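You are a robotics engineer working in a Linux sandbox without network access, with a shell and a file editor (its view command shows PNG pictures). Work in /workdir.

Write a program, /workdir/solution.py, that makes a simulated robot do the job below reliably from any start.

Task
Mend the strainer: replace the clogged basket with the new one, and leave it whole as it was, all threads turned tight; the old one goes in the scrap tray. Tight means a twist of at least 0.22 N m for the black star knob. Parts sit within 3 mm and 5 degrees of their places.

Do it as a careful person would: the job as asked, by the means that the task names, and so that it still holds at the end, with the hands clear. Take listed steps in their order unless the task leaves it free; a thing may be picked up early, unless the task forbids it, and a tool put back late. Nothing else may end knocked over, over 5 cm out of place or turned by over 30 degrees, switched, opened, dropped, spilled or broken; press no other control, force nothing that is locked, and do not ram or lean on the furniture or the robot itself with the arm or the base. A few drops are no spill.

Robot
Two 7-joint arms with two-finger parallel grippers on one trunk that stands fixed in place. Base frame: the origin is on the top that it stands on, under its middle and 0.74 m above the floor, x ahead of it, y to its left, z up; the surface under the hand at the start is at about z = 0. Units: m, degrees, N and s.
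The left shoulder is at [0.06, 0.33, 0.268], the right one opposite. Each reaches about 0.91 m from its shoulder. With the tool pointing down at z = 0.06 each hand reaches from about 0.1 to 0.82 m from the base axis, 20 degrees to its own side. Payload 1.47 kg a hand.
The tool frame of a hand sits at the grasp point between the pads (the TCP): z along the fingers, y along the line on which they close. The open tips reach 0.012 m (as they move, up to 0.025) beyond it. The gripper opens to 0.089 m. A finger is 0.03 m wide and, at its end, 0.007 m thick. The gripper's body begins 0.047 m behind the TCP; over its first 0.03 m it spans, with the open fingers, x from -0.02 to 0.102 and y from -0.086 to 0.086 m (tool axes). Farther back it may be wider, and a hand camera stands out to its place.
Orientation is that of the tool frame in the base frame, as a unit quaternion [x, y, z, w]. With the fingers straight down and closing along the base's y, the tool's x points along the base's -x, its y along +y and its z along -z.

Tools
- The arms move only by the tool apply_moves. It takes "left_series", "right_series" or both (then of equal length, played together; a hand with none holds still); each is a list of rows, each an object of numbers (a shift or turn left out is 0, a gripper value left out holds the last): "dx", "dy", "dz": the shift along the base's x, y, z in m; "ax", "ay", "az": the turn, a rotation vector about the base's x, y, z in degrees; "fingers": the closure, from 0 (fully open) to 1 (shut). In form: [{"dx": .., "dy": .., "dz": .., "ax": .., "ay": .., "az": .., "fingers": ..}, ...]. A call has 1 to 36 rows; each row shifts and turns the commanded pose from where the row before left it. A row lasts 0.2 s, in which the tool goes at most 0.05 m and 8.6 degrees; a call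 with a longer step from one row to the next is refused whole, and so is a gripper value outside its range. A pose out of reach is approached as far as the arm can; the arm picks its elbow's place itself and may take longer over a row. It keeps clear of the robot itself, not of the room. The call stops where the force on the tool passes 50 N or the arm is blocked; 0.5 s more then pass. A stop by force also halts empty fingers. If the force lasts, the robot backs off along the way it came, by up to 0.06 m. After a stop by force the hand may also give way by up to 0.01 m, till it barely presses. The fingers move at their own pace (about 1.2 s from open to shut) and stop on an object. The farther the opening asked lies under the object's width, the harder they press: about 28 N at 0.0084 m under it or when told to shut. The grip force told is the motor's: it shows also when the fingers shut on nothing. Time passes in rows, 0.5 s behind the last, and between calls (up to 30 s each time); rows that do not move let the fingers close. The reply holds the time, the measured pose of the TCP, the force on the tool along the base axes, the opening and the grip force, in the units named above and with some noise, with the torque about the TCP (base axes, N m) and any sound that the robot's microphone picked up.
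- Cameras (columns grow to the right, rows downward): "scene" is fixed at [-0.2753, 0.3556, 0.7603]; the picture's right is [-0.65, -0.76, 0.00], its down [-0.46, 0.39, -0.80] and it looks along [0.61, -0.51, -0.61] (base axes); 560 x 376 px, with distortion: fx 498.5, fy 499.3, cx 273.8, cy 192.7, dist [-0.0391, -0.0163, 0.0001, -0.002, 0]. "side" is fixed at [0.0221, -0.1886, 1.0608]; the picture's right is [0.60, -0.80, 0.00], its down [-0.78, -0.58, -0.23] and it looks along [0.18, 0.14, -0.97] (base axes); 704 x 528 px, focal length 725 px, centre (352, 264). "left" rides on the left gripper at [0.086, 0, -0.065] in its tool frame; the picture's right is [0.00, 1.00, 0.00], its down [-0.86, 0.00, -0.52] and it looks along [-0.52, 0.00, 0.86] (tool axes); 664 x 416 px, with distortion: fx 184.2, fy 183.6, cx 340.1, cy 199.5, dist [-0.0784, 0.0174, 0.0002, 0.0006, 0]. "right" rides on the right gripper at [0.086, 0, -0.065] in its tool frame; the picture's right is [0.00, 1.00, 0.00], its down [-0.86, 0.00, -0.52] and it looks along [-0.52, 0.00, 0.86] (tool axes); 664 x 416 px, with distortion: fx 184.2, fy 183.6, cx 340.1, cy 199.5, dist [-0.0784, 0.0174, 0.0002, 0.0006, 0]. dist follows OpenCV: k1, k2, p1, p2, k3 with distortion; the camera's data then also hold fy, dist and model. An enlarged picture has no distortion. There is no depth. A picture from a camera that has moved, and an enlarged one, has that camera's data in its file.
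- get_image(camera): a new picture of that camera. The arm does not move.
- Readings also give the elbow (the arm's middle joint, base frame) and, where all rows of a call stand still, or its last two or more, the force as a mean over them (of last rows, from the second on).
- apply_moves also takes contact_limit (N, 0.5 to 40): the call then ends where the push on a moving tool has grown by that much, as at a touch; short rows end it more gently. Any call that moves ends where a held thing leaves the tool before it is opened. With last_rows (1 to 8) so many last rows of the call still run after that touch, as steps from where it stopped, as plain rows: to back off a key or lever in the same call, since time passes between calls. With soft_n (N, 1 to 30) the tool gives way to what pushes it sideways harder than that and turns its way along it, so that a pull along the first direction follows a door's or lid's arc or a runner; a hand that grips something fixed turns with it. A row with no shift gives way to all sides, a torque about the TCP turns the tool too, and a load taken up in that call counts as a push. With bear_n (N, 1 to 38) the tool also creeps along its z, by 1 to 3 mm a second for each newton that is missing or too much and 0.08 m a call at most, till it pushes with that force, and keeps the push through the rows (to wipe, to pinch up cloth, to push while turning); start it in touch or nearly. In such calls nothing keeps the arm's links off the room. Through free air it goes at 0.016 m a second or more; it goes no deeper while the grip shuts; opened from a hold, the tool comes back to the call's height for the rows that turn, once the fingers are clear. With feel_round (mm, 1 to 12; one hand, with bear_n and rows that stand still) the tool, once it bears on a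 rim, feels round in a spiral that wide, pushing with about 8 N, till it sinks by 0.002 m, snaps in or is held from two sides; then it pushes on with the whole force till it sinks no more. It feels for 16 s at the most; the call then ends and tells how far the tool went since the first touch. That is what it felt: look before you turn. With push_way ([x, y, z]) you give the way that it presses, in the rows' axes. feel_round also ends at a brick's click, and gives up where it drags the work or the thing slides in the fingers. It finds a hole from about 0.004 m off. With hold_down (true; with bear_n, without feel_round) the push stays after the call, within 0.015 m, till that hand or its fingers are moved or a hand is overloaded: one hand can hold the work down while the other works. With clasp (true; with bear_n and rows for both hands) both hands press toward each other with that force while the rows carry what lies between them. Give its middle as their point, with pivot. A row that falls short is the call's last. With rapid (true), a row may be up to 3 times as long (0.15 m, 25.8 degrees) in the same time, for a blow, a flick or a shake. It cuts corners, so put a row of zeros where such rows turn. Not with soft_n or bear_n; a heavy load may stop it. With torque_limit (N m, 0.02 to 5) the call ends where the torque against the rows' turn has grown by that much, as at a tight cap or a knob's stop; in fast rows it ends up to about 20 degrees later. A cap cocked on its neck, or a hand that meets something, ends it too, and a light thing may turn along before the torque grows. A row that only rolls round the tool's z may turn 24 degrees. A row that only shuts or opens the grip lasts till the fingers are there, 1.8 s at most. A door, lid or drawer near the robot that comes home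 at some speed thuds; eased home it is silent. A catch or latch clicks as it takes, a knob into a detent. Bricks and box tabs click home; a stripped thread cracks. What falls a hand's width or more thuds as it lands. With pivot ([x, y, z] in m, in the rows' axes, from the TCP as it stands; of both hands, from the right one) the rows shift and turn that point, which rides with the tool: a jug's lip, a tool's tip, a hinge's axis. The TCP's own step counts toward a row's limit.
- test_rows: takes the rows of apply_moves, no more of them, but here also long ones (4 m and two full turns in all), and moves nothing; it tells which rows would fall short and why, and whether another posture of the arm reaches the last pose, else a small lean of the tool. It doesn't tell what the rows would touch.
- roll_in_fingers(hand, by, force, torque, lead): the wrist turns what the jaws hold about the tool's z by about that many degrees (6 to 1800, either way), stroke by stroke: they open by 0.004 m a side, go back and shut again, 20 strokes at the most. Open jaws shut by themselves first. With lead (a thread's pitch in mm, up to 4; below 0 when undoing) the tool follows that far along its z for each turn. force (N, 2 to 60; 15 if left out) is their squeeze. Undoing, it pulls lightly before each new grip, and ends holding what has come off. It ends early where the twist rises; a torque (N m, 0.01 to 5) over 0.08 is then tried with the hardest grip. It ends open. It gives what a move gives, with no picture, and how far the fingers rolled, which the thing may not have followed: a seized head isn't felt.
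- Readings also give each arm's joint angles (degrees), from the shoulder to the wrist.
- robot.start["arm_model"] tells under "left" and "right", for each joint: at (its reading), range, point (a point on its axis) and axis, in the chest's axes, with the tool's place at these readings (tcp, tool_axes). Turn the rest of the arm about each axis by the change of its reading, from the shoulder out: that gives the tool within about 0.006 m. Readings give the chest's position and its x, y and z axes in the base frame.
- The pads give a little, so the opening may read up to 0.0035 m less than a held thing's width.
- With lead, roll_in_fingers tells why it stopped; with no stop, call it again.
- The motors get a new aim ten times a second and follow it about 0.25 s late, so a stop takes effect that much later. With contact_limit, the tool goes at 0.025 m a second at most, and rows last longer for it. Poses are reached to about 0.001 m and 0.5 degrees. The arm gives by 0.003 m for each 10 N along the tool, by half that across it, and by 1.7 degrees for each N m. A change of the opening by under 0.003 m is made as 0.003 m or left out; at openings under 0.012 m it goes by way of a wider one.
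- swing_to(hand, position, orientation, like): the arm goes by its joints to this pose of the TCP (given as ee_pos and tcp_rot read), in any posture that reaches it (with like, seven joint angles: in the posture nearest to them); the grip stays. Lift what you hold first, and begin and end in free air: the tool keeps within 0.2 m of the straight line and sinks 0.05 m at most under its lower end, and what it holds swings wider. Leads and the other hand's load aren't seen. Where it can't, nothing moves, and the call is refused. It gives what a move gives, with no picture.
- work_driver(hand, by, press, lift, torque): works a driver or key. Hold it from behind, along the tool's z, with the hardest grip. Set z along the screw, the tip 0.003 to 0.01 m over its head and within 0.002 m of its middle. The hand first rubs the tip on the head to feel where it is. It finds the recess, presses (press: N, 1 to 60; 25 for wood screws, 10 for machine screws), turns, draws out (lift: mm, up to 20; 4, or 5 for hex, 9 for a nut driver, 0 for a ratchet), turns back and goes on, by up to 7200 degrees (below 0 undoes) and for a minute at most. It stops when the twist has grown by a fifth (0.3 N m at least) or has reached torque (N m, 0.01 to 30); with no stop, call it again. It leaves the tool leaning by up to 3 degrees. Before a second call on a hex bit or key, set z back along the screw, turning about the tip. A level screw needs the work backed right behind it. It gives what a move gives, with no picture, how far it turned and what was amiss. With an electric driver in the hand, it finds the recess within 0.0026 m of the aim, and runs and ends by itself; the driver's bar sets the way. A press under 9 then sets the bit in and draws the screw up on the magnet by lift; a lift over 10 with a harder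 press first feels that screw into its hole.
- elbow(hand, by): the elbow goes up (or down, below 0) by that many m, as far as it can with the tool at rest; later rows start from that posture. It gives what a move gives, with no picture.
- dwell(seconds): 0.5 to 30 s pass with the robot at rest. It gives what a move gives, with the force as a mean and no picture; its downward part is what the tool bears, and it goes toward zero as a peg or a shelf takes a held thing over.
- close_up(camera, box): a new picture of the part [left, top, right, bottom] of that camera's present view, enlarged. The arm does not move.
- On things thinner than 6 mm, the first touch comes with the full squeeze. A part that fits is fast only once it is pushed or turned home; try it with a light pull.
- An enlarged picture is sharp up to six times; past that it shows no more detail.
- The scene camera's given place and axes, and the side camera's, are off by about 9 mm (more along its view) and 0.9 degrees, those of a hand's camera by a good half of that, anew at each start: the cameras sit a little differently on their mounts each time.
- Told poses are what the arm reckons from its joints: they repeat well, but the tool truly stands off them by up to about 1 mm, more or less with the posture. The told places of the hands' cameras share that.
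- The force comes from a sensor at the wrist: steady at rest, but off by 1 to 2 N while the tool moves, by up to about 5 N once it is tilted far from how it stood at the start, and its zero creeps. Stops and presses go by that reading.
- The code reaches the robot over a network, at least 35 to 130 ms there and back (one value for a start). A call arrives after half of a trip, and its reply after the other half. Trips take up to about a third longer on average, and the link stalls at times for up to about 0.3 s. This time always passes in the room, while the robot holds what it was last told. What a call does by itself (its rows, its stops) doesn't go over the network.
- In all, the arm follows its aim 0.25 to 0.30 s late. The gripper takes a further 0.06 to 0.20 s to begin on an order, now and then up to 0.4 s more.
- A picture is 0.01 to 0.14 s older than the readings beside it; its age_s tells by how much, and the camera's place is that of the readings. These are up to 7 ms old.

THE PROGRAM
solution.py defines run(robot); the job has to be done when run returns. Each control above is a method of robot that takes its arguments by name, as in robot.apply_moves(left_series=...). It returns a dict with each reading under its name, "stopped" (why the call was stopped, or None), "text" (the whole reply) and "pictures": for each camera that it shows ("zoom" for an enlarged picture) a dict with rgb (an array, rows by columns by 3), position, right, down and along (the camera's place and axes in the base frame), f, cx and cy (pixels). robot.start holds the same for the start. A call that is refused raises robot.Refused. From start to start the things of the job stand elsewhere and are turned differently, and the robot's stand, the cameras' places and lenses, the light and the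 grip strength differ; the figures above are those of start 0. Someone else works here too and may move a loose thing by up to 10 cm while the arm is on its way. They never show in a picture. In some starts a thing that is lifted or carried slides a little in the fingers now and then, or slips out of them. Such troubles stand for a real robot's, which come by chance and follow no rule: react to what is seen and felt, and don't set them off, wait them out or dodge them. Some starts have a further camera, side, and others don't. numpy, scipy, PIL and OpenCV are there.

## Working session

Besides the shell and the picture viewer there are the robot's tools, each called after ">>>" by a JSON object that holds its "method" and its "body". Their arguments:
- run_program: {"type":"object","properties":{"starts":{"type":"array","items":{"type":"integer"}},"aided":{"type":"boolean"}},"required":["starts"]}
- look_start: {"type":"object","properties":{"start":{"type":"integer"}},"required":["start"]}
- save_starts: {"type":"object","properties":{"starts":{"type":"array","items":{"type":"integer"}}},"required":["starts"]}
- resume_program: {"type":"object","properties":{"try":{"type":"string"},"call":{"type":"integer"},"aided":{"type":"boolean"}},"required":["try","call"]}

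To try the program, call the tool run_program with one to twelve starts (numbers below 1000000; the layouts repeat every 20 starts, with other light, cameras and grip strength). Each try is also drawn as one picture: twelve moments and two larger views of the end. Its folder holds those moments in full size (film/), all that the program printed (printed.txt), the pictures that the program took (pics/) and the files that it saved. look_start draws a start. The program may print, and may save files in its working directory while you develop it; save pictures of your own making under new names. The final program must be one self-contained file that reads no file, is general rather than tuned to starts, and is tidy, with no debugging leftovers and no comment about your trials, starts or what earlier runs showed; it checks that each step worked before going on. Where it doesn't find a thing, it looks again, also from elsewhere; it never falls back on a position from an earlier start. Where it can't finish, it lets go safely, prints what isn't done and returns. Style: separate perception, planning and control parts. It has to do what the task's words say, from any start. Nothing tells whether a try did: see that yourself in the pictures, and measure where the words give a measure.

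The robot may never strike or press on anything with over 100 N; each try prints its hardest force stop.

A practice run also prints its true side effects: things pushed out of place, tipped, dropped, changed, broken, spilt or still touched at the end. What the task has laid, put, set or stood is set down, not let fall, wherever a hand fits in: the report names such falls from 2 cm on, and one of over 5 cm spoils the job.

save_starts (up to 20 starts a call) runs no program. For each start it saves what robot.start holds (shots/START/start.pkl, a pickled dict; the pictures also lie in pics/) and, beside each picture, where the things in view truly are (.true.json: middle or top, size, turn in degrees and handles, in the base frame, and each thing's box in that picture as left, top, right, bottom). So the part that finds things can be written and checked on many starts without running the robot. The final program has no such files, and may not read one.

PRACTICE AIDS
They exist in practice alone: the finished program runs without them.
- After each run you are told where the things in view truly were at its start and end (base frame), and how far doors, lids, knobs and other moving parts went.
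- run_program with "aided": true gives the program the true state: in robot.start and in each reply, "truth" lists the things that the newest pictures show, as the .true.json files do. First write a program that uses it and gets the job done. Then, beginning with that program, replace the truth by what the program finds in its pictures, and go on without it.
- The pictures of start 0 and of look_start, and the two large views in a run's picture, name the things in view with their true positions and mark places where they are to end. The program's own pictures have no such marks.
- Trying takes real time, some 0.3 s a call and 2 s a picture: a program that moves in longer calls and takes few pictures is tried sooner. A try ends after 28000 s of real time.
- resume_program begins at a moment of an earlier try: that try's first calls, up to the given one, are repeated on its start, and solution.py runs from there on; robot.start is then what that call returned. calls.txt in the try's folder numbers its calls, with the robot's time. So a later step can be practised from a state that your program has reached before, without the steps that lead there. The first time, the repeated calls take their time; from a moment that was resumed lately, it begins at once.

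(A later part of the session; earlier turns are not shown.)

```bash
cd /workdir && cat src/1_model.py src/2a_shapes.py src/2b_models.py
```

```text
"""Replace the clogged basket of the coolant strainer.

The strainer is taken apart (knobs, bar, bell, plug), the clogged basket goes in the scrap tray,
and the strainer is built up again round the new basket, as its leaflet shows.

Parts of this file: geometry and dimensions, perception, planning, control, the job.
Lengths are in m, angles in degrees, and poses in the robot's base frame unless noted.
"""
from contextlib import suppress
from dataclasses import dataclass
from functools import cache, cached_property, partial
from itertools import product

import cv2
import numpy as np
from scipy import ndimage
from scipy.spatial.transform import Rotation

# ----------------------------------------------------------------------------------------------
# Geometry
# ----------------------------------------------------------------------------------------------

UP = np.array([0.0, 0.0, 1.0])


def wrap(angle, period=360):
    return (angle + period / 2) % period - period / 2


def heading(vector):
    return np.degrees(np.arctan2(vector[1], vector[0]))


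def toward(angle):
    return np.array([np.cos(np.radians(angle)), np.sin(np.radians(angle)), 0.0])


def turn(rotation_vector):
    return Rotation.from_rotvec(rotation_vector, degrees=True).as_matrix()


def turn_between(start, end):
    return Rotation.from_matrix(end @ start.T).as_rotvec(degrees=True)


def swing(start, end):
    """The rotation vector of the smallest turn that takes one unit vector to another."""
    axis = np.cross(start, end)
    size = np.linalg.norm(axis)
    return axis * np.degrees(np.arctan2(size, start @ end)) / max(size, 1e-9)


def level_distance(a, b):
    return float(np.hypot(a[0] - b[0], a[1] - b[1]))


class Pose:
    """A rigid frame: position p and rotation matrix R."""

    def __init__(self, p=(0, 0, 0), R=None):
        self.p = np.array(p, float)
        self.R = np.eye(3) if R is None else R

    def __matmul__(self, other):
        return Pose(self.p + self.R @ other.p, self.R @ other.R)

    def __call__(self, points):
        return np.asarray(points) @ self.R.T + self.p

    def inverse(self):
        return Pose(-self.R.T @ self.p, self.R.T)

    def shifted(self, shift):
        return Pose(self.p + shift, self.R)

    def raised(self, height):
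        return self.shifted(height * UP)

    def at_height(self, z):
        return self.raised(z - self.p[2])

    @property
    def axis(self):
        return self.R[:, 2]

    @property
    def yaw(self):
        return heading(self.R[:, 0])

    @property
    def lean(self):
        return np.degrees(np.arctan2(self.R[2, 0], -self.R[2, 2]))

    @property
    def tilt(self):
        return np.degrees(np.arccos(np.clip(self.R[2, 2], -1, 1)))


def upright(position, yaw=0.0):
    return Pose(position, turn(yaw * UP))


def tool_pose(position, yaw, lean=0.0):
    """Fingers down, camera side towards yaw; a positive lean points the fingers that way too."""
    return Pose(position, turn(yaw * UP) @ turn([0, -lean, 0]) @ np.diag([1.0, -1.0, -1.0]))


# ----------------------------------------------------------------------------------------------
# Dimensions
# ----------------------------------------------------------------------------------------------

STUD_OFFSET = 0.064
STUD_TOP = 0.177
THREAD_PITCH = 0.00125
THREAD_START = 0.172
BASE_SIZE = (0.1837, 0.1095, 0.008)
TRAY_SIZE = (0.15, 0.12, 0.04)
TRAY_FLOOR = 0.004
FULL_GAP = 0.089
PAD_MIDDLE = 0.012
SHOULDERS = {'left': np.array([0.06, 0.33, 0.268]), 'right': np.array([0.06, -0.33, 0.268])}


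def finger_tip(gap):
    """How far the finger tips reach beyond the TCP at this opening."""
    return float(np.interp(gap, [0.035, 0.055, 0.072, FULL_GAP], [0.025, 0.0223, 0.0185, 0.012]))


@dataclass(frozen=True)
class Part:
    """A loose part. Its frame stands at the middle of its foot, with z along its axis.

    It is gripped at the height grip when it stands, and at the height waist when it has fallen.
    """
    name: str
    kind: str
    height: float
    radius: float
    grip: float
    grip_width: float
    waist: float
    seat: tuple


KNOBS = (Part('first knob', 'knob', 0.022, 0.018, 0.0155, 0.0325, 0.015, (-STUD_OFFSET, 0, 0.164)),
         Part('second knob', 'knob', 0.022, 0.018, 0.0155, 0.0325, 0.015, (STUD_OFFSET, 0, 0.164)))
BAR = Part('clamp bar', 'bar', 0.012, 0.085, 0.015, 0.030, 0.006, (0, 0, 0.152))
BELL = Part('bell cover', 'bell', 0.108, 0.036, 0.063, 0.072, 0.055, (0, 0, 0.044))
PLUG = Part('magnet plug', 'plug', 0.035, 0.023, 0.032, 0.0156, 0.0153, (0, 0, 0.088))
OLD_BASKET = Part('clogged basket', 'old basket', 0.072, 0.023, 0.052, 0.046, 0.036, (0, 0, 0.030))
NEW_BASKET = Part('new basket', 'new basket', 0.072, 0.023, 0.052, 0.046, 0.036, (0, 0, 0.030))
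TRAY = Part('scrap tray', 'tray', TRAY_SIZE[2], 0.096, 0, 0, 0, ())

ROUND_KINDS = ('bell', 'plug', 'old basket', 'new basket')
FALLEN_TILTS = {'knob': (55, 90, 180), 'plug': (73, 131, 180), 'bell': (90,), 'old basket': (90, 180),
                'new basket': (90, 180)}


class Trouble(Exception):
    """The job can't go on."""


class Setback(Exception):
    """A step didn't work and may be tried again."""


class Lost(Setback):
    """A part isn't where it was thought to be."""

    def __init__(self, part):
        super().__init__(f'the {part.name} was not where it should be')
        self.part = part


# ----------------------------------------------------------------------------------------------
# Perception: what the things look like
# ----------------------------------------------------------------------------------------------

ANY, HOLE, BLACK, GREY, BRIGHT, SMOOTH, MESH, BROWN, RED, YELLOW, BLUE = range(11)
SAMPLE_STEP = 0.008
CIRCLE = np.array([toward(angle) for angle in range(0, 360, 10)])


def subdivide(corners):
    """Points along a polyline, with the number of the stretch that each but the last begins."""
    points, stretches = [], []
    for i, (a, b) in enumerate(zip(corners[:-1], corners[1:])):
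        count = int(np.ceil(np.linalg.norm(b - a) / SAMPLE_STEP))
        points += [a + (b - a) * k / count for k in range(count)]
        stretches += [i] * count
    return np.array(points + [corners[-1]]), np.array(stretches)


def unit(vectors):
    return vectors / np.maximum(np.linalg.norm(vectors, axis=-1, keepdims=True), 1e-12)


class Solid:
    """A convex body: an outline swept along a profile of (radius, z, colour from there on).

    It holds samples of its faces and of the edges between them, and its bounding planes.
    """

    def __init__(self, profile, at, outline=CIRCLE):
        levels, stretches = subdivide(np.array([row[:2] for row in profile]))
        grid = at(levels[:, :1, None] * outline + levels[:, 1:, None] * UP)
        beside = np.roll(grid, -1, axis=1)
        spans = np.cross(beside[1:] - grid[:-1], grid[1:] - beside[:-1]) / 2
        normals = unit(spans)
        middles = (grid[1:] + grid[:-1] + beside[1:] + beside[:-1]) / 4
        colours = np.array([profile[i][2] for i in stretches])[:, None] + np.zeros(len(outline), int)
        self.faces = np.dstack([middles, normals, colours, np.linalg.norm(spans, axis=-1)]).reshape(-1, 8)
        rings = np.dstack([(grid + beside)[1:-1] / 2, (beside - grid)[1:-1], normals[:-1], normals[1:],
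                           (colours[:-1] != colours[1:]) & (np.minimum(colours[:-1], colours[1:]) <= HOLE)])
        ribs = np.dstack([(grid[1:] + grid[:-1]) / 2, grid[1:] - grid[:-1], normals,
                          np.roll(normals, 1, axis=1), 0 * colours])
        self.edges = np.vstack([rings.reshape(-1, 13), ribs.reshape(-1, 13)])
        bend = np.sum(self.edges[:, 6:9] * self.edges[:, 9:12], axis=1)
        self.edges[bend < np.cos(np.radians(40)), 12] = 1
        self.edges = self.edges[(bend < 0.9999) | (self.edges[:, 12] > 0)]
        planes = np.dstack([normals, np.sum(normals * middles, axis=-1)]).reshape(-1, 4)
        self.planes = planes[np.unique(planes.round(5), axis=0, return_index=True)[1]]

    def hides(self, points, eye):
        """Whether the body stands between each point and the eye."""
        normals, offsets = self.planes[:, :3], self.planes[:, 3] - 2e-4
        outside = points @ normals.T - offsets
        change = normals @ eye - offsets - outside
        crossing = -outside / np.where(np.abs(change) < 1e-12, 1e-12, change)
        enters = np.where(change < 0, crossing, 0).max(axis=1)
        leaves = np.where(change >= 0, crossing, 1).min(axis=1)
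        return enters < leaves


def drum(radius, low, high, colour, at=Pose()):
    return Solid([(0, low, colour), (radius, low, colour), (radius, high, colour), (0, high)], at)


def block(length, width, low, high, colour, at=Pose()):
    corners = np.array([(1, -1, 0), (1, 1, 0), (-1, 1, 0), (-1, -1, 0), (1, -1, 0)]) * [length / 2, width / 2, 0]
    half = min(length, width) / 2
    profile = [(0, low, colour), (half, low, colour), (half, high, colour), (0, high)]
    return Solid(profile, at, subdivide(corners)[0][:-1] / half)


def ball_round(points):
    middle = (points.min(axis=0) + points.max(axis=0)) / 2
    return middle, np.linalg.norm(points - middle, axis=1).max()


class Shape:
    """A thing made of solids."""

    def __init__(self, *solids):
        self.solids = solids
        self.edges = np.vstack([solid.edges for solid in solids])
        self.faces = np.vstack([solid.faces for solid in solids])
        self.middle, self.reach = ball_round(self.edges[:, :3])
        self.centres, self.radii = map(np.array, zip(*[ball_round(solid.edges[:, :3]) for solid in solids]))

    def hides(self, points, eye):
        offsets = self.centres - eye
        near = np.sum(offsets ** 2, axis=1) - (unit(points - eye) @ offsets.T) ** 2 < (self.radii + 0.001) ** 2
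        hidden = np.zeros(len(points), bool)
        for i in np.flatnonzero(near.any(axis=0)):
            hidden[near[:, i]] |= self.solids[i].hides(points[near[:, i]], eye)
        return hidden

    def facing_edges(self, eye):
        sight = eye - self.edges[:, :3]
        one = np.sum(sight * self.edges[:, 6:9], axis=1) > 0
        other = np.sum(sight * self.edges[:, 9:12], axis=1) > 0
        return self.edges[(one != other) | (one & (self.edges[:, 12] > 0))]

    def apparent_length(self, eye):
        """The length of all the edges that the eye sees, as it sees them."""
        edges = self.facing_edges(eye)
        edges = edges[~self.hides(edges[:, :3], eye)]
        return np.linalg.norm(np.cross(edges[:, 3:6], unit(eye - edges[:, :3])), axis=1).sum()

    def visible_edges(self, eye, count):
        """About so many points, evenly spread on the edges that the eye sees, with directions."""
        edges = self.facing_edges(eye)
        chosen, within = spread(np.linalg.norm(edges[:, 3:6], axis=1) ** 0.5, 2 * count)
        points = edges[chosen, :3] + within[:, None] * edges[chosen, 3:6]
        seen = np.flatnonzero(~self.hides(points, eye))
        seen = seen[spread(np.ones(len(seen)), min(count, len(seen)))[0]]
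        return points[seen], unit(edges[chosen[seen], 3:6])

    def visible_faces(self, eye, count):
        """About so many points on the coloured faces that the eye sees, with their colours."""
        facing = np.sum(unit(eye - self.faces[:, :3]) * self.faces[:, 3:6], axis=1)
        faces = self.faces[spread(self.faces[:, 7] * facing * (facing > 0.3) * (self.faces[:, 6] > HOLE),
                                  2 * count)[0]]
        faces = faces[~self.hides(faces[:, :3], eye)]
        return faces[:, :3], faces[:, 6].astype(int)


def spread(sizes, count):
    """Even steps through a row of pieces: the piece each falls in, and where (-0.5 to 0.5)."""
    ends = np.cumsum(sizes)
    if len(ends) == 0 or ends[-1] == 0:
        return np.zeros(0, int), np.zeros(0)
    marks = (np.arange(count) + 0.5) * ends[-1] / count
    pieces = np.searchsorted(ends, marks)
    return pieces, 0.5 - (ends[pieces] - marks) / sizes[pieces]


def knob_solids(at):
    core = [(0, 0.009, BLACK), (0.01456, 0.009, BLACK), (0.01456, 0.022, BLACK), (0.00423, 0.022, HOLE), (0, 0.022)]
    hub = [(0, 0, HOLE), (0.00423, 0, BRIGHT), (0.0113, 0, BRIGHT), (0.0113, 0.009, ANY), (0, 0.009)]
    lobes = [drum(0.0055, 0.009, 0.021, BLACK, at @ Pose(0.01315 * toward(a))) for a in range(0, 360, 60)]
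    return [Solid(hub, at), Solid(core, at), *lobes]


def bar_solids(at):
    holes = [drum(0.0048, -1e-4, 0.0121, HOLE, at @ Pose([x, 0, 0])) for x in (-STUD_OFFSET, STUD_OFFSET)]
    return [block(0.1677, 0.030, 0, 0.012, YELLOW, at), *holes]


def bell_solids(at):
    body = [(0, 0, HOLE), (0.032, 0, GREY), (0.036, 0, GREY), (0.036, 0.080, GREY), (0.0336, 0.0874, ANY), (0, 0.0888)]
    return [Solid(body, at), drum(0.0131, 0.0883, 0.108, GREY, at)]


def plug_solids(at):
    handle = [(0, 0.015, RED), (0.0079, 0.015, RED), (0.0079, 0.0332, RED), (0.0073, 0.0345, RED),
              (0.0061, 0.035, RED), (0, 0.035)]
    return [drum(0.0186, 0, 0.013, BLACK, at), drum(0.0227, 0.013, 0.0177, GREY, at), Solid(handle, at)]


def basket_solids(at, wall, bottom):
    return [Solid([(0, 0, bottom), (0.023, 0, bottom), (0.023, 0.008, wall), (0.023, 0.072, ANY),
                   (0.021, 0.072, HOLE), (0, 0.072)], at)]


def base_solids():
    solids = [block(*BASE_SIZE[:2], 0, BASE_SIZE[2], BLUE), drum(0.0393, 0.008, 0.044, ANY)]
    for side in (-1, 1):
        stud = Pose([side * STUD_OFFSET, 0, 0])
        solids += [drum(0.0074, 0.008, 0.152, ANY, stud), drum(0.004, 0.152, STUD_TOP, ANY, stud),
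                   drum(0.0105, 0.039, 0.068, ANY, Pose([0, 0, 0.025], turn([90 * side, 0, 0]))),
                   *[drum(0.00575, 0.008, 0.014, ANY, Pose([side * 0.0782, y, 0])) for y in (-0.041, 0.041)]]
    return solids


SOLIDS = {'knob': knob_solids, 'bar': bar_solids, 'bell': bell_solids, 'plug': plug_solids,
          'old basket': partial(basket_solids, wall=BROWN, bottom=BROWN),
          'new basket': partial(basket_solids, wall=MESH, bottom=SMOOTH)}

# A thing's telling colour, the height at which it shows, and how far off it may be seen in a search.
MARKS = {'knob': (BLACK, 0.015, 0.02), 'bar': (YELLOW, 0.006, 0.012), 'bell': (GREY, 0.09, 0.03),
         'plug': (RED, 0.02, 0.03), 'old basket': (BROWN, 0.04, 0.02), 'new basket': (MESH, 0.06, 0.025),
         'tray': (RED, 0.02, 0.002), 'strainer': (YELLOW, 0.164, 0.012)}


@cache
def shape_of(kind):
    if kind == 'tray':
        return Shape(block(*TRAY_SIZE[:2], 0, TRAY_SIZE[2], RED))
    if kind == 'tray walls':
        length, width, height = TRAY_SIZE
        return Shape(block(length, width, -0.001, TRAY_FLOOR, RED),
                     *[block(0.006, span, 0, height, RED, upright((across / 2 - 0.003) * toward(angle), angle))
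                       for angle, (across, span) in zip(range(0, 360, 90), [(length, width), (width, length)] * 2)])
    if kind == 'strainer':
        return Shape(base_solids()[0], bar_solids(Pose(BAR.seat))[0], drum(0.036, 0.008, 0.13, ANY),
                     *[drum(0.017, 0.173, 0.186, BLACK, Pose(knob.seat * (1 - UP))) for knob in KNOBS])
    return Shape(*SOLIDS[kind](Pose()))


@cache
def strainer_shape(parts):
    """The strainer's base with these parts in their seats."""
    return Shape(*base_solids(), *[solid for part in parts for solid in SOLIDS[part.kind](Pose(part.seat))])


@cache
def hand_shape(gap):
    tip = finger_tip(gap)
    solids = [block(0.06, 0.19, -0.11, -0.044, ANY)]
    for side in (-1, 1):
        solids += [block(0.033, 0.013, -0.03, tip + 0.002, ANY, Pose([0, side * (gap / 2 + 0.006), 0])),
                   block(0.036, 0.04, -0.05, tip - 0.035, ANY, Pose([0, side * (gap / 2 + 0.022), 0]))]
    return Shape(*solids)
```

```bash
cd /workdir && cat src/2c_views.py src/2d_find.py
```

```text
# ----------------------------------------------------------------------------------------------
# Perception: pictures, and matching shapes to them
# ----------------------------------------------------------------------------------------------

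EDGE_NOISE = 0.0015


def ramp(value, low, high):
    return np.clip((value - low) / (high - low), 0, 1)


class Lens:
    """What is known of a hand camera: the error of its mount, and the table's colour in it."""

    def __init__(self):
        self.mount = Pose()
        self.table_colour = None


class View:
    """A picture from a hand camera, with the hand as it stood in it."""

    def __init__(self, picture, lens, tool, gap, shrink=1.0):
        self.source = (picture, lens, tool, gap)
        self.lens, self.tool = lens, tool
        self.hand = hand_shape(round(gap, 3))
        axes = np.column_stack([picture['right'], picture['down'], picture['along']])
        self.told = Pose(picture['position'], Rotation.from_matrix(axes).as_matrix())
        full = np.asarray(picture['rgb'], np.float32)
        self.size = np.round(np.array(full.shape[1::-1]) / shrink).astype(int)
        self.rgb = cv2.resize(full, self.size, interpolation=cv2.INTER_AREA)
        scale = self.size / np.array(full.shape[1::-1])
        self.focal = np.array([picture['f'], picture.get('fy', picture['f'])]) * scale
        self.centre = np.array([picture['cx'], picture['cy']]) * scale - 0.5
        self.distortion = picture.get('dist', np.zeros(5))

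    @property
    def camera(self):
        return self.told @ self.lens.mount

    def coarse(self, point, resolution):
        """The same view with pixels of at least that size (m) at the point."""
        return View(*self.source, shrink=max(1.0, resolution / self.pixel_size(point)))

    def pixel_size(self, point):
        return max(self.camera.inverse()(point)[2], 0.02) / self.focal[0]

    def project(self, points, camera=None):
        local = (camera or self.camera).inverse()(points)
        depth = np.maximum(local[..., 2], 1e-3)
        x, y = local[..., 0] / depth, local[..., 1] / depth
        k1, k2, p1, p2, k3 = self.distortion
        r2 = np.minimum(x * x + y * y, 6.0)
        gain = 1 + r2 * (k1 + r2 * (k2 + r2 * k3))
        bent = [x * gain + 2 * p1 * x * y + p2 * (r2 + 2 * x * x),
                y * gain + p1 * (r2 + 2 * y * y) + 2 * p2 * x * y]
        return np.stack(bent, axis=-1) * self.focal + self.centre

    def inside(self, pixels):
        return np.all((pixels >= 1) & (pixels <= self.size - 2), axis=-1)

    def read(self, image, pixels, *layer):
        """The image's values at these pixels; zero outside it."""
        u, v = np.moveaxis(np.clip(np.rint(pixels), 0, self.size - 1).astype(int), -1, 0)
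        return image[(v, u) + layer] * self.inside(pixels)

    def shows(self, points, others=()):
        """Whether each point is in the picture and hidden neither by the hand nor by others."""
        clear = self.inside(self.project(points))
        for shape, pose in [(self.hand, self.tool), *others]:
            into = pose.inverse()
            clear &= ~shape.hides(into(points), into(self.camera.p))
        return clear

    @cached_property
    def tones(self):
        """Logarithmic colour, in which an edge counts alike in light and in shade."""
        return np.log(cv2.GaussianBlur(self.rgb, (0, 0), 0.7) + 15)

    @cached_property
    def slopes(self):
        """The strength of the edge at each pixel, and its doubled direction scaled by that."""
        gx, gy = (cv2.Sobel(self.tones, cv2.CV_32F, *order) / 8 for order in ((1, 0), (0, 1)))
        xx, yy, xy = (np.mean(pair, axis=2) for pair in (gx * gx, gy * gy, gx * gy))
        return np.dstack([xx + yy, xx - yy, 2 * xy])

    @cached_property
    def grain(self):
        return max(np.sqrt(np.percentile(self.slopes[..., 0], 30)), 0.002)

    @cached_property
    def edge_field(self):
        return cv2.GaussianBlur(self.slopes[..., 1:] / (self.slopes[..., :1] + (3 * self.grain) ** 2), (0, 0), 0.8)

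    @cached_property
    def shades(self):
        """Colour relative to the table's."""
        table = self.lens.table_colour
        if table is None:
            table = np.median(self.rgb[:self.size[1] // 2], axis=(0, 1))
        return (cv2.GaussianBlur(self.rgb, (0, 0), 0.8) + 4) / (table + 4)

    @cached_property
    def colours(self):
        """For each colour, from 0 to 1, how well each pixel agrees with it."""
        r, g, b = np.moveaxis(self.shades, -1, 0)
        plain = ramp(self.shades.max(axis=2) / self.shades.min(axis=2), 1.55, 1.25)
        rough = np.sqrt(cv2.GaussianBlur(self.slopes[..., 0], (0, 0), 1.5)) / self.grain
        maps = {ANY: np.ones_like(r),
                HOLE: np.ones_like(r),
                BLACK: ramp((r + g + b) / 3, 0.8, 0.6) * ramp(b / r, 1.7, 1.4),
                GREY: plain * ramp(g, 0.3, 0.5),
                BRIGHT: plain * ramp(g, 0.5, 0.8),
                SMOOTH: ramp(rough, 8, 3),
                MESH: plain * ramp(rough, 1.5, 3.5),
                BROWN: ramp(r / b, 1.05, 1.3) * ramp(g, 0.95, 0.75),
                RED: ramp(r / g, 1.25, 1.6),
                YELLOW: ramp(g / b, 1.3, 1.8) * ramp(r / g, 1.6, 1.35),
                BLUE: ramp(b / r, 1.2, 1.5)}
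        return np.dstack([maps[colour] for colour in sorted(maps)])


def edge_samples(shape, pose, view, others, count):
    """The shape's edge points in sight (its own frame), and their normals in the picture."""
    points, directions = shape.visible_edges(pose.inverse()(view.camera.p), count)
    clear = view.shows(pose(points), others)
    points, directions = points[clear], directions[clear]
    along = unit(view.project(pose(points + 1e-4 * directions)) - view.project(pose(points)))
    return points, along[:, ::-1] * [1, -1]


def likeness(shape, pose, view, shifts, others=(), count=80):
    """How well the picture shows the shape at each shift from the pose: about 0 to 1."""
    points, normals = edge_samples(shape, pose, view, others, count)
    if len(points) < count / 4:
        return np.zeros(len(shifts))
    pixels = view.project(pose(points) + shifts[:, None])
    agreement = (view.read(view.edge_field, pixels, 0) * (normals[:, 0] ** 2 - normals[:, 1] ** 2)
                 + view.read(view.edge_field, pixels, 1) * 2 * normals[:, 0] * normals[:, 1])
    edges = agreement.sum(axis=1) / max(len(points), 0.6 * count)
    spots, colours = shape.visible_faces(pose.inverse()(view.camera.p), count // 3)
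    clear = view.shows(pose(spots), others)
    if not clear.any():
        return edges / 2
    pixels = view.project(pose(spots[clear]) + shifts[:, None])
    return edges * view.read(view.colours, pixels, colours[clear]).mean(axis=1)


def nearest_edges(view, pixels, normals, span):
    """Along each normal, the offset of the best edge within the span (pixels), and its weight."""
    steps = np.arange(-np.ceil(span) - 2, np.ceil(span) + 2.1, 0.5)
    lines = pixels[:, None] + steps[:, None] * normals[:, None]
    tones = 0
    for side in (-1.5, 0, 1.5):
        spots = (lines + side * normals[:, None, ::-1] * [1, -1]).astype(np.float32)
        tones = tones + cv2.remap(view.tones, spots, None, cv2.INTER_LINEAR, borderMode=cv2.BORDER_REPLICATE) / 3
    slope = np.sqrt(np.mean((tones[:, 2:] - tones[:, :-2]) ** 2, axis=2))
    before, here, after = slope[:, :-2], slope[:, 1:-1], slope[:, 2:]
    strength = here ** 2 / (here ** 2 + (3 * view.grain) ** 2)
    merit = (here >= before) * (here > after) * strength * here ** 0.3 * np.exp(-(steps[2:-2] / span) ** 2)
    best = (np.arange(len(pixels)), merit.argmax(axis=1))
    peak = 0.25 * (after - before)[best] / np.maximum((2 * here - before - after)[best], 1e-9)
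    return steps[2:-2][best[1]] + np.clip(peak, -0.25, 0.25), strength[best] * (merit[best] > 0)


def nudged(pose, change, centre=(0, 0, 0)):
    """The pose shifted by change[:3] and turned by change[3:] about a point, all in its own frame."""
    rotation = turn(change[3:])
    return pose @ Pose(change[:3] + centre - rotation @ centre, rotation)


def fit_edges(shape, views, posed, doubts, spans, others=(), count=240):
    """Finds the unknowns with which the shape's edges fall on those of the pictures.

    posed(unknowns, view) gives the poses of the shape and of the camera. The unknowns are
    expected to be zero within doubts. The edges are sought within the spans (m), one after another.
    """
    scaled = np.zeros(len(doubts))
    for span in spans:
        matches = []
        for view in views:
            pose, camera = posed(scaled * doubts, view)
            apparent = view.camera @ camera.inverse() @ pose
            points, normals = edge_samples(shape, apparent, view, others, count)
            if len(points):
                size = view.pixel_size(apparent(shape.middle))
                pixels = view.project(apparent(points))
                offsets, weights = nearest_edges(view, pixels, normals, max(span / size, 1.5))
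                matches.append((view, points, normals, pixels + offsets[:, None] * normals, weights, size))
        if not matches:
            break

        def misses(values):
            rows = []
            for view, points, normals, targets, _, size in matches:
                pose, camera = posed(values * doubts, view)
                rows.append(size * np.sum((view.project(pose(points), camera) - targets) * normals, axis=1))
            return np.concatenate(rows)

        for _ in range(3):
            miss = misses(scaled)
            slope = np.column_stack([misses(scaled + 1e-2 * step) - miss for step in np.eye(len(doubts))]) / 1e-2
            weights = np.concatenate([match[4] for match in matches]) / (1 + (2.5 * miss / span) ** 2) / EDGE_NOISE ** 2
            scaled -= np.linalg.solve(slope.T @ (slope * weights[:, None]) + np.eye(len(doubts)),
                                      slope.T @ (weights * miss) + scaled)
    return scaled * doubts


# ----------------------------------------------------------------------------------------------
# Perception: the table, and finding things on it
# ----------------------------------------------------------------------------------------------

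def lattice(*axes):
    return np.stack(np.meshgrid(*axes, indexing='ij'), axis=-1).reshape(-1, len(axes)).astype(float)


def steps(reach, step):
    count = round(reach / step)
    return np.arange(-count, count + 1) * step


def ring_round(site):
    return np.array([site.p + radius * toward(a) for radius in (0.13, 0.17, 0.21) for a in range(0, 360, 6)])


def warmth(colours):
    return np.log((colours[..., 0] + 1e-3) / (colours[..., 2] + 1e-3))


def table_colour(views, site):
    """The colour that the table round the strainer has in these views of one camera.

    The leaflet's card may be nearly as grey, but is warmer.
    """
    ring = ring_round(site)
    samples = np.vstack([view.read(view.rgb, view.project(ring[view.shows(ring)])[:, None], np.arange(3))
                         for view in views])
    if not len(samples):
        return None
    warmths = warmth(samples)
    typical = max(warmths, key=lambda value: np.sum(np.abs(warmths - value) < 0.025) * (1 - 4 * value))
    alike = samples[np.abs(warmths - typical) < 0.03]
    return np.median(alike[:, 1]) * alike.sum(axis=0) / alike[:, 1].sum()


def table_pixels(view, seeds):
    """The pixels of bare table: smooth grey that hangs together with that at the seeds."""
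    brightness = view.shades.mean(axis=2)
    smooth = view.slopes[..., 0] < np.maximum(3.2 * view.grain, 0.014) ** 2
    plain = (view.shades.max(axis=2) < 1.16 * view.shades.min(axis=2)) & (cv2.blur(warmth(view.shades), (5, 5)) < 0.04)
    alike = (smooth & plain & (brightness > 0.45) & (brightness < 1.4)).astype(np.uint8)
    _, regions = cv2.connectedComponents(cv2.morphologyEx(alike, cv2.MORPH_OPEN, np.ones((4, 4))), connectivity=4)
    hits = np.bincount(view.read(regions, view.project(seeds[view.shows(seeds)])), minlength=1)
    table = [region for region in np.flatnonzero(hits >= 4)
             if region and 0.7 < np.median(brightness[regions == region]) < 1.2]
    return cv2.morphologyEx(np.isin(regions, table).astype(np.uint8), cv2.MORPH_CLOSE, np.ones((7, 7))) > 0


class Ground:
    """An upper bound on the height of whatever stands on the table, apart from the known things.

    Space through which a camera saw the table is empty, and so is all above it.
    """
    CELL = 0.005
    CORNER = np.array([-0.35, -0.85])
    SIZE = (300, 340)
    LEVELS = np.arange(20) * 0.014

    def __init__(self, views, site, known):
        spots = self.CORNER + lattice(*[np.arange(0, n, 2) + 1 for n in self.SIZE]) * self.CELL
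        points = np.dstack([spots[:, None].repeat(len(self.LEVELS), 1), self.LEVELS + np.zeros((len(spots), 1))])
        empty = np.any([view.read(table_pixels(view, ring_round(site)), view.project(points)) for view in views], axis=0)
        heights = np.cumprod(~empty, axis=1).sum(axis=1) * self.LEVELS[1]
        self.height = np.kron(heights.reshape(self.SIZE[0] // 2, -1), np.ones((2, 2)))
        self.clear(known)

    def bare_near(self, points, distance):
        """Whether bare table was seen within that distance of each point."""
        return ndimage.distance_transform_edt(self.height > 0)[self.cells(points)] * self.CELL <= distance

    def in_sight(self, points, eye):
        """Whether nothing that was found standing on the table can hide each point from the eye."""
        rays = points[:, None] + np.linspace(0.1, 0.9, 24)[:, None] * (eye - points)[:, None]
        return np.all(self.height[self.cells(rays)] < rays[..., 2] + 0.02, axis=1)

    def something_new(self, view, points):
        """Whether the picture shows something other than the table at or beside each point."""
        table = table_pixels(view, points[self.bare_near(points, 0)] * (1 - UP))
        depth = view.camera.inverse()(points)[:, 2]
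        return view.read(ndimage.distance_transform_edt(table), view.project(points)) * depth / view.focal[0] < 0.015

    def clear(self, known):
        covered = ndimage.binary_fill_holes(self.relief(known) > 0)
        self.height[ndimage.distance_transform_edt(~covered) * self.CELL < 0.025] = 0

    def block(self, shape, pose):
        self.height = np.maximum(self.height, self.relief([(shape, pose)]))

    def cells(self, points):
        index = np.floor((np.asarray(points)[..., :2] - self.CORNER) / self.CELL).astype(int)
        return tuple(np.moveaxis(np.clip(index, 0, np.array(self.SIZE) - 1), -1, 0))

    def relief(self, things):
        """The height map of these (shape, pose) pairs alone."""
        relief = np.zeros(self.SIZE)
        for shape, pose in things:
            for solid in shape.solids:
                points = pose(solid.edges[:, :3])
                hull = cv2.convexHull(np.column_stack(self.cells(points)[::-1]).astype(np.int32))
                relief = np.maximum(relief, cv2.fillConvexPoly(np.zeros(self.SIZE), hull, points[:, 2].max()))
        return relief


def resting(shape, rotation):
    """The pose in which the shape, so turned, lies on the table with its middle over the origin."""
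    position = -rotation @ shape.middle
    position[2] = -(shape.edges[:, :3] @ rotation[2]).min()
    return Pose(position, rotation)


@cache
def rests(kind, step, fallen):
    """The ways in which a thing stands on the table, and if asked those in which it lies after a fall."""
    shape = shape_of(kind)
    period = {'knob': 60, 'bar': 180, 'tray': 180, 'strainer': 180}.get(kind, 10)
    return [resting(shape, turn(yaw * UP) @ turn([0, tilt, 0]) @ turn(30 * UP * (0 < tilt < 180)))
            for tilt in (0, *FALLEN_TILTS.get(kind, ()) * fallen)
            for yaw in (range(0, 360, step) if tilt % 180 else range(0, period, 10))]


def search_resolution(shape):
    return float(np.clip(shape.reach / 18, 0.0012, 0.004))


def best_of(shape, pose, views, shifts, others, count=80):
    """The best mean likeness in the views among these shifts, and the pose that has it."""
    scores = np.mean([likeness(shape, pose, view, shifts, others, count) for view in views], axis=0)
    return scores.max(), pose.shifted(shifts[scores.argmax()])


def best_shift(shape, pose, views, reach, others=()):
    step = 1.6 * search_resolution(shape)
    return best_of(shape, pose, views, lattice(steps(reach, step), steps(reach, step), [0]), others)


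def promising(kind, marks, view):
    """Whether the picture has the thing's telling colour at each of these points."""
    colour = MARKS[kind][0]
    marked = view.colours[..., colour] > 0.4
    if colour in (GREY, MESH):
        marked &= view.slopes[..., 0] > (3 * view.grain) ** 2
    distance = ndimage.distance_transform_edt(~ndimage.binary_opening(marked, np.ones((2, 2))))
    depth = view.camera.inverse()(marks)[:, 2]
    return view.read(distance, view.project(marks)) * depth / view.focal[0] < MARKS[kind][2]


def distinct(shape, found, count):
    """The best few of these (likeness, pose) pairs that differ from one another."""
    kept = []
    for _, pose in sorted(found, key=lambda item: -item[0])[:200]:
        if len(kept) < count and all(level_distance(pose(shape.middle), other(shape.middle)) > 0.02
                                     or pose.axis @ other.axis < 0.9 for other in kept):
            kept.append(pose)
    return kept


def candidates(kind, views, centre, reach, others=(), ground=None):
    """Where on the table the pictures may show the thing: (likeness, pose), the best first.

    With the ground as it was mapped before, the thing is sought where it has changed, and may have fallen over.
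    """
    shape = shape_of(kind)
    poses = rests(kind, 30, fallen=True) if ground else rests(kind, 10, fallen=False)
    cells = np.array([centre[0], centre[1], 0]) + lattice(steps(reach, 0.03), steps(reach, 0.03), [0])
    cells = cells[np.linalg.norm(cells[:, :2] - centre[:2], axis=1) < reach + 0.02]
    middles = cells + UP * np.mean([pose(MARKS[kind][1] * UP)[2] for pose in poses])
    shown = np.array([view.shows(middles, others) for view in views])
    votes = np.array([ground.something_new(view, middles) for view in views]) if ground else True
    if ground:
        shown &= ground.bare_near(cells, 0.025) & np.array([ground.in_sight(middles, view.camera.p) for view in views])
    views = [view.coarse(view.camera.p * [1, 1, 0] + middles[0, 2] * UP, search_resolution(shape)) for view in views]
    votes = votes & shown & np.array([promising(kind, middles, view) for view in views])
    votes &= 2 * votes.sum(axis=0) >= shown.sum(axis=0)
    nearness = np.array([1 / np.linalg.norm(middles - view.camera.p, axis=1) for view in views]) * votes
    found = [best_shift(shape, pose.shifted(cells[i]), [views[k]], 0.016, others)
             for i in range(len(cells)) for k in np.argsort(-nearness[:, i])[:1 if ground else 2] if votes[k, i]
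             for pose in poses]
    ranked = []
    for pose in distinct(shape, found, 10):
        scores = [best_shift(shape, pose, [view], 0.008, others)[0] for view in views
                  if view.shows(pose(shape.middle)[None], others)[0]]
        ranked.append((sum(scores) / (len(scores) + 0.2), pose))
    return sorted(ranked, key=lambda item: -item[0])


def calibrate(views, site, parts):
    """Sets the mount of the camera that took these views; gives the strainer's likeness and pose."""
    shape, lens = strainer_shape(parts), views[0].lens
    coarse = [view.coarse(site(shape.middle), 0.0015) for view in views]
    shifts = lattice(*[steps(0.021, 0.003)] * 3)
    trials = [(turned, [likeness(shape, turned, view, shifts, count=120) for view in coarse])
              for turned in (site @ upright([0, 0, 0], yaw) for yaw in steps(10, 2.5))]
    site, scores = max(trials, key=lambda trial: np.max(trial[1], axis=1).sum())
    seen = shifts[np.argmax(scores, axis=1)]
    causes = np.vstack([np.column_stack([np.eye(3)[:, :2], -view.camera.R]) for view in views])
    guess = np.linalg.lstsq(causes, seen.ravel(), rcond=0.05)[0]
    site, lens.mount = site.shifted([guess[0], guess[1], 0]), lens.mount @ Pose(guess[2:])

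    def moved(unknowns):
        return site @ upright([unknowns[6], unknowns[7], 0], unknowns[8])

    unknowns = fit_edges(shape, views, lambda values, view: (moved(values), nudged(view.camera, values[:6])),
                         np.array([0.004] * 3 + [0.5] * 3 + [0.004, 0.004, 4]),
                         (0.005, 0.004, 0.003, 0.002, 0.0015, 0.001, 0.001), count=500)
    lens.mount = nudged(lens.mount, unknowns[:6])
    site = moved(unknowns)
    return np.mean([likeness(shape, site, view, np.zeros((1, 3)), count=200) for view in views]), site
```

```bash
cd /workdir && cat src/2e_measure.py src/4_control.py
```

```text
# ----------------------------------------------------------------------------------------------
# Perception: measuring a thing from near by
# ----------------------------------------------------------------------------------------------

FIT_SPANS = (0.003, 0.002, 0.0015, 0.001, 0.001)


def best_fit(fits):
    return max(fits, key=lambda fit: fit[0])


def fitted(shape, pose, views, frame, doubts, others):
    """The likeness and the pose after a fit in which the thing may shift and turn in a frame."""
    def moved(change):
        return nudged(frame, change) @ frame.inverse() @ pose

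    change = fit_edges(shape, views, lambda values, view: (moved(values), view.camera), np.array(doubts),
                       FIT_SPANS, others)
    return best_of(shape, moved(change), [view.coarse(frame.p, 0.0005) for view in views], np.zeros((1, 3)), others, 300)


def measure_resting(kind, pose, views, others, reach):
    """The likeness and the true pose of a thing that lies about as posed."""
    shape = shape_of(kind)
    frame = Pose(pose(shape.middle))
    level = pose.tilt < 5 or pose.tilt > 175
    yaws = [0] if level and kind in ROUND_KINDS else steps(30 if level else 12, 6)
    coarse = [view.coarse(frame.p, search_resolution(shape) * 0.7) for view in views]
    pose = best_fit(best_shift(shape, frame @ upright([0, 0, 0], yaw) @ frame.inverse() @ pose, coarse, reach, others)
                    for yaw in yaws)[1]
    shifts = lattice(steps(reach, 0.0008), steps(reach, 0.0008), [0])
    pose = best_of(shape, pose, [view.coarse(frame.p, 0.0008) for view in views], shifts, others, 400)[1]
    doubts = [0.004, 0.004, 3e-4, 0.01, 0.01, 6] if level else [0.004, 0.004, 0.001, 4, 4, 6]
    return fitted(shape, pose, views, Pose(pose(shape.middle)), doubts, others)


def identify(kind, point, floor, views, others):
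    """The likeness and the pose of a thing that stands or lies near the point, on a floor of that height.

    Of poses that fit alike, the one that accounts for more of the edges is taken.
    """
    shape = shape_of(kind)

    def merit(fit):
        return (fit[0] - 0.25) * sum(shape.apparent_length(fit[1].inverse()(view.camera.p)) for view in views)

    coarse = [view.coarse(point, search_resolution(shape) * 0.7) for view in views]
    found = [best_shift(shape, pose.shifted([point[0], point[1], floor]), coarse, 0.025, others)
             for pose in rests(kind, 15, fallen=True)]
    return max((measure_resting(kind, pose, views, others, shape.reach / 4) for pose in distinct(shape, found, 5)),
               key=merit)


def measure_held(kind, held, view, others):
    """The likeness and the true pose (tool frame) of a thing that may have slid in the fingers.

    Of the poses that fit about equally well, the one that has slid and tipped the least is taken.
    """
    shape, tool = shape_of(kind), view.tool
    frame = tool @ Pose([0, 0, PAD_MIDDLE])
    coarse = view.coarse(tool.p, 0.0007)
    slides = lattice([0], [0], np.arange(-0.02, 0.008, 0.0007))
    fits = []
    for pitches, shifts, spare, weight in (([0], np.zeros((1, 3)), 1, 1.0), ([0], slides, 1, 0.95),
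                                           (steps(18, 3), slides, 6, 0.85)):
        trials = []
        for pitch, spin in product(pitches, steps(30, 10)[1:] if kind == 'knob' else [0]):
            pose = nudged(frame, np.array([0, 0, 0, 0, pitch, 0])) @ frame.inverse() @ tool @ held @ upright(0 * UP, spin)
            scores = likeness(shape, pose, coarse, shifts, others, 160) * (1 - abs(pitch) / 150)
            trials.append((scores.max(), pose.shifted(shifts[scores.argmax()])))
        doubts = [0.001, 5e-4, 0.002, 0.3, 0.4 * spare, 3 if kind == 'knob' else 0.5]
        score, pose = fitted(shape, best_fit(trials)[1], [view], frame, doubts, others)
        fits.append((weight * score, score, tool.inverse() @ pose))
    return best_fit(fits)[1:]


class Scene:
    """What is known of the workplace: the strainer's site, the parts' poses and the ground."""

    def __init__(self, site):
        self.ground = None
        self.poses = {}
        self.set_site(site)

    def set_site(self, site):
        self.site = site
        self.poses.update({part: self.seat(part) for part in (OLD_BASKET, PLUG, BELL, BAR, *KNOBS)})

    def seat(self, part):
        return self.site @ Pose(part.seat)

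    def on_strainer(self, part):
        x, y, z = self.site.inverse()(self.poses[part].p)
        return abs(x) < 0.1 and abs(y) < 0.06 and z > 0.025 and self.poses[part].tilt < 20

    def showing(self):
        """The parts that are to be seen on the strainer."""
        mounted = [part for part in self.poses if self.on_strainer(part)]
        return tuple(part for part in mounted if BELL not in mounted or part in (BELL, BAR, *KNOBS))

    def things(self, *but, strainer=True):
        """(shape, pose) pairs of all that is known, but for these parts."""
        parts = [part for part in self.poses if part not in but and (strainer or not self.on_strainer(part))]
        return [(strainer_shape(()), self.site)] * strainer + [
            (shape_of('tray walls' if part is TRAY else part.kind), self.poses[part]) for part in parts]

    def floor(self, point):
        """The height of what a small thing at this point would lie on."""
        if np.all(np.abs(self.site.inverse()(point)[:2]) < np.array(BASE_SIZE[:2]) / 2):
            return BASE_SIZE[2]
        return TRAY_FLOOR * self.over_tray(point)

    def over_tray(self, points):
        if TRAY not in self.poses:
            return False
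        return np.all(np.abs(self.poses[TRAY].inverse()(points)[..., :2]) < np.array(TRAY_SIZE[:2]) / 2, axis=-1)

    def taken(self, part, point):
        """Whether another part is known to be at this point."""
        return any(other is not part and other is not TRAY
                   and np.linalg.norm(pose(other.height / 2 * UP) - point) < 0.025 for other, pose in self.poses.items())


# ----------------------------------------------------------------------------------------------
# Control: one arm with its gripper and camera
# ----------------------------------------------------------------------------------------------

MAX_ROWS = 36
FREE_STEP, CARRY_STEP, FEEL_STEP = 0.03, 0.02, 0.004
TURN_STEP, ROLL_STEP = 8.2, 24
ROLLING_GAP = 0.046
STILL = {}


def rows_along(poses, step, turn_step=TURN_STEP):
    """Rows that lead through the poses at an even pace."""
    changes = np.array([np.r_[b.p - a.p, turn_between(a.R, b.R)] for a, b in zip(poses, poses[1:])])
    spans = np.maximum(np.linalg.norm(changes[:, :3], axis=1) / step, np.linalg.norm(changes[:, 3:], axis=1) / turn_step)
    ends = np.cumsum(spans + 1e-9)
    rows, before = [], poses[0]
    for mark in np.linspace(0, ends[-1], int(ends[-1]) + 2)[1:]:
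        i = min(np.searchsorted(ends, mark), len(ends) - 1)
        change = changes[i] * (1 - (ends[i] - mark) / (spans[i] + 1e-9))
        pose = Pose(poses[i].p + change[:3], turn(change[3:]) @ poses[i].R)
        values = np.r_[pose.p - before.p, turn_between(before.R, pose.R)]
        rows.append(dict(zip(('dx', 'dy', 'dz', 'ax', 'ay', 'az'), values.tolist())))
        before = pose
    return rows


def roll_rows(angle, rise=0.0):
    count = max(1, int(np.ceil(abs(angle) / ROLL_STEP)))
    return [{'az': float(angle / count), 'dz': float(rise / count)}] * count


def fingers_row(gap):
    return {'fingers': float(np.clip(1 - gap / FULL_GAP, 0, 1))}


class Arm:
    def __init__(self, robot, side):
        self.robot, self.side, self.reply = robot, side, robot.start
        self.lens, self.calibrated = Lens(), False
        self.first_view = self.as_view(robot.start['pictures'][side])
        self.load = self.held = None

    def reading(self, name):
        return np.array(self.reply[f'{self.side}_{name}'], float)

    @property
    def tool(self):
        return Pose(self.reading('ee_pos'), Rotation.from_quat(self.reading('tcp_rot')).as_matrix())

    @property
    def gap(self):
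        return float(self.reading('finger_gap'))

    def as_view(self, picture):
        return View(picture, self.lens, self.tool, self.gap)

    def view(self):
        return self.as_view(self.robot.get_image(camera=self.side)['pictures'][self.side])

    def zoom(self, points, margin):
        """An enlarged picture of the points with a margin (m) round them."""
        sample = self.first_view
        pixels = sample.project(points, self.tool @ sample.tool.inverse() @ sample.camera)
        low, high = np.clip(pixels.min(axis=0), 0, sample.size), np.clip(pixels.max(axis=0), 0, sample.size)
        pad = margin * sample.focal[0] / np.linalg.norm(points.mean(axis=0) - self.tool(0.08 * toward(0) - 0.06 * UP))
        half = sample.size / 2 * np.clip(((high - low + 2 * pad) / sample.size).max(), 1 / 6, 1)
        middle = np.clip((low + high) / 2, half, sample.size - half)
        box = np.rint(np.r_[middle - half, middle + half]).astype(int).tolist()
        return self.as_view(self.robot.close_up(camera=self.side, box=box)['pictures']['zoom'])

    def play(self, rows, **limits):
        """Runs the rows, and tells whether one of the limits given ended them."""
        for first in range(0, len(rows), MAX_ROWS):
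            self.reply = self.robot.apply_moves(**{f'{self.side}_series': rows[first:first + MAX_ROWS]}, **limits)
            stop = self.reply['stopped'] or ''
            if self.load and ('left the tool' in stop or self.gap < 0.005):
                raise Lost(self.load)
            if limits and stop:
                return True
            if stop or 'out of reach' in self.reply['text']:
                raise Setback(stop or 'a pose was out of reach')
        return False

    def reaches(self, poses):
        """Whether the arm could go through these poses."""
        rows = next(rows for rows in (rows_along([self.tool, *poses], 0.03 * k, 12 * k) for k in range(1, 20))
                    if len(rows) <= MAX_ROWS)
        try:
            return 'would fall short' not in self.robot.test_rows(**{f'{self.side}_series': rows})['text']
        except self.robot.Refused:
            return False

    def follow(self, legs, gap=None):
        """Goes through each list of poses in turn; the fingers take up the gap after the first."""
        rows, start = [], self.tool
        for leg in legs:
            rows += rows_along([start, *leg], CARRY_STEP if self.load else FREE_STEP)
            rows.append(STILL if gap is None else fingers_row(gap))
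            start = leg[-1]
        self.play(rows)
        for _ in range(2):
            tool = self.tool
            if np.linalg.norm(start.p - tool.p) > 4e-4 or np.linalg.norm(turn_between(tool.R, start.R)) > 0.3:
                self.play(rows_along([tool, start], CARRY_STEP))

    def feel_to(self, pose, force):
        """Goes slowly to the pose, and tells whether a touch ended the move."""
        return self.play(rows_along([self.tool, pose], FEEL_STEP), contact_limit=force)

    def set_gap(self, gap):
        self.play([fingers_row(gap)])

    def regrip(self, angle, position):
        """Lets go of a knob, rolls back round it by the angle and grips it again at the position."""
        pose = tool_pose(position, self.tool.yaw + angle)
        self.play([fingers_row(ROLLING_GAP), *roll_rows(angle)])
        self.play([*rows_along([self.tool, pose], FEEL_STEP), STILL, fingers_row(0)])

    def release(self, gap):
        self.load = self.held = None
        self.set_gap(gap)

    def swing(self, pose, joints):
        try:
            self.reply = self.robot.swing_to(hand=self.side, position=pose.p.tolist(), like=joints,
                                             orientation=Rotation.from_matrix(pose.R).as_quat().tolist())
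        except self.robot.Refused as refusal:
            raise Setback(f'the {self.side} arm could not swing: {refusal}') from refusal

    def swing_home(self):
        self.swing(home_pose(self.side), [0, -20, 0, 120, 0, 80, 0])

    def swing_to_rest(self):
        """Stands the arm upright over its shoulder, out of the other's way."""
        self.swing(tool_pose(SHOULDERS[self.side] + [0.111, 0, 0.897], 0, 155), [0, -10, 0, 35, 0, 0, 0])
```

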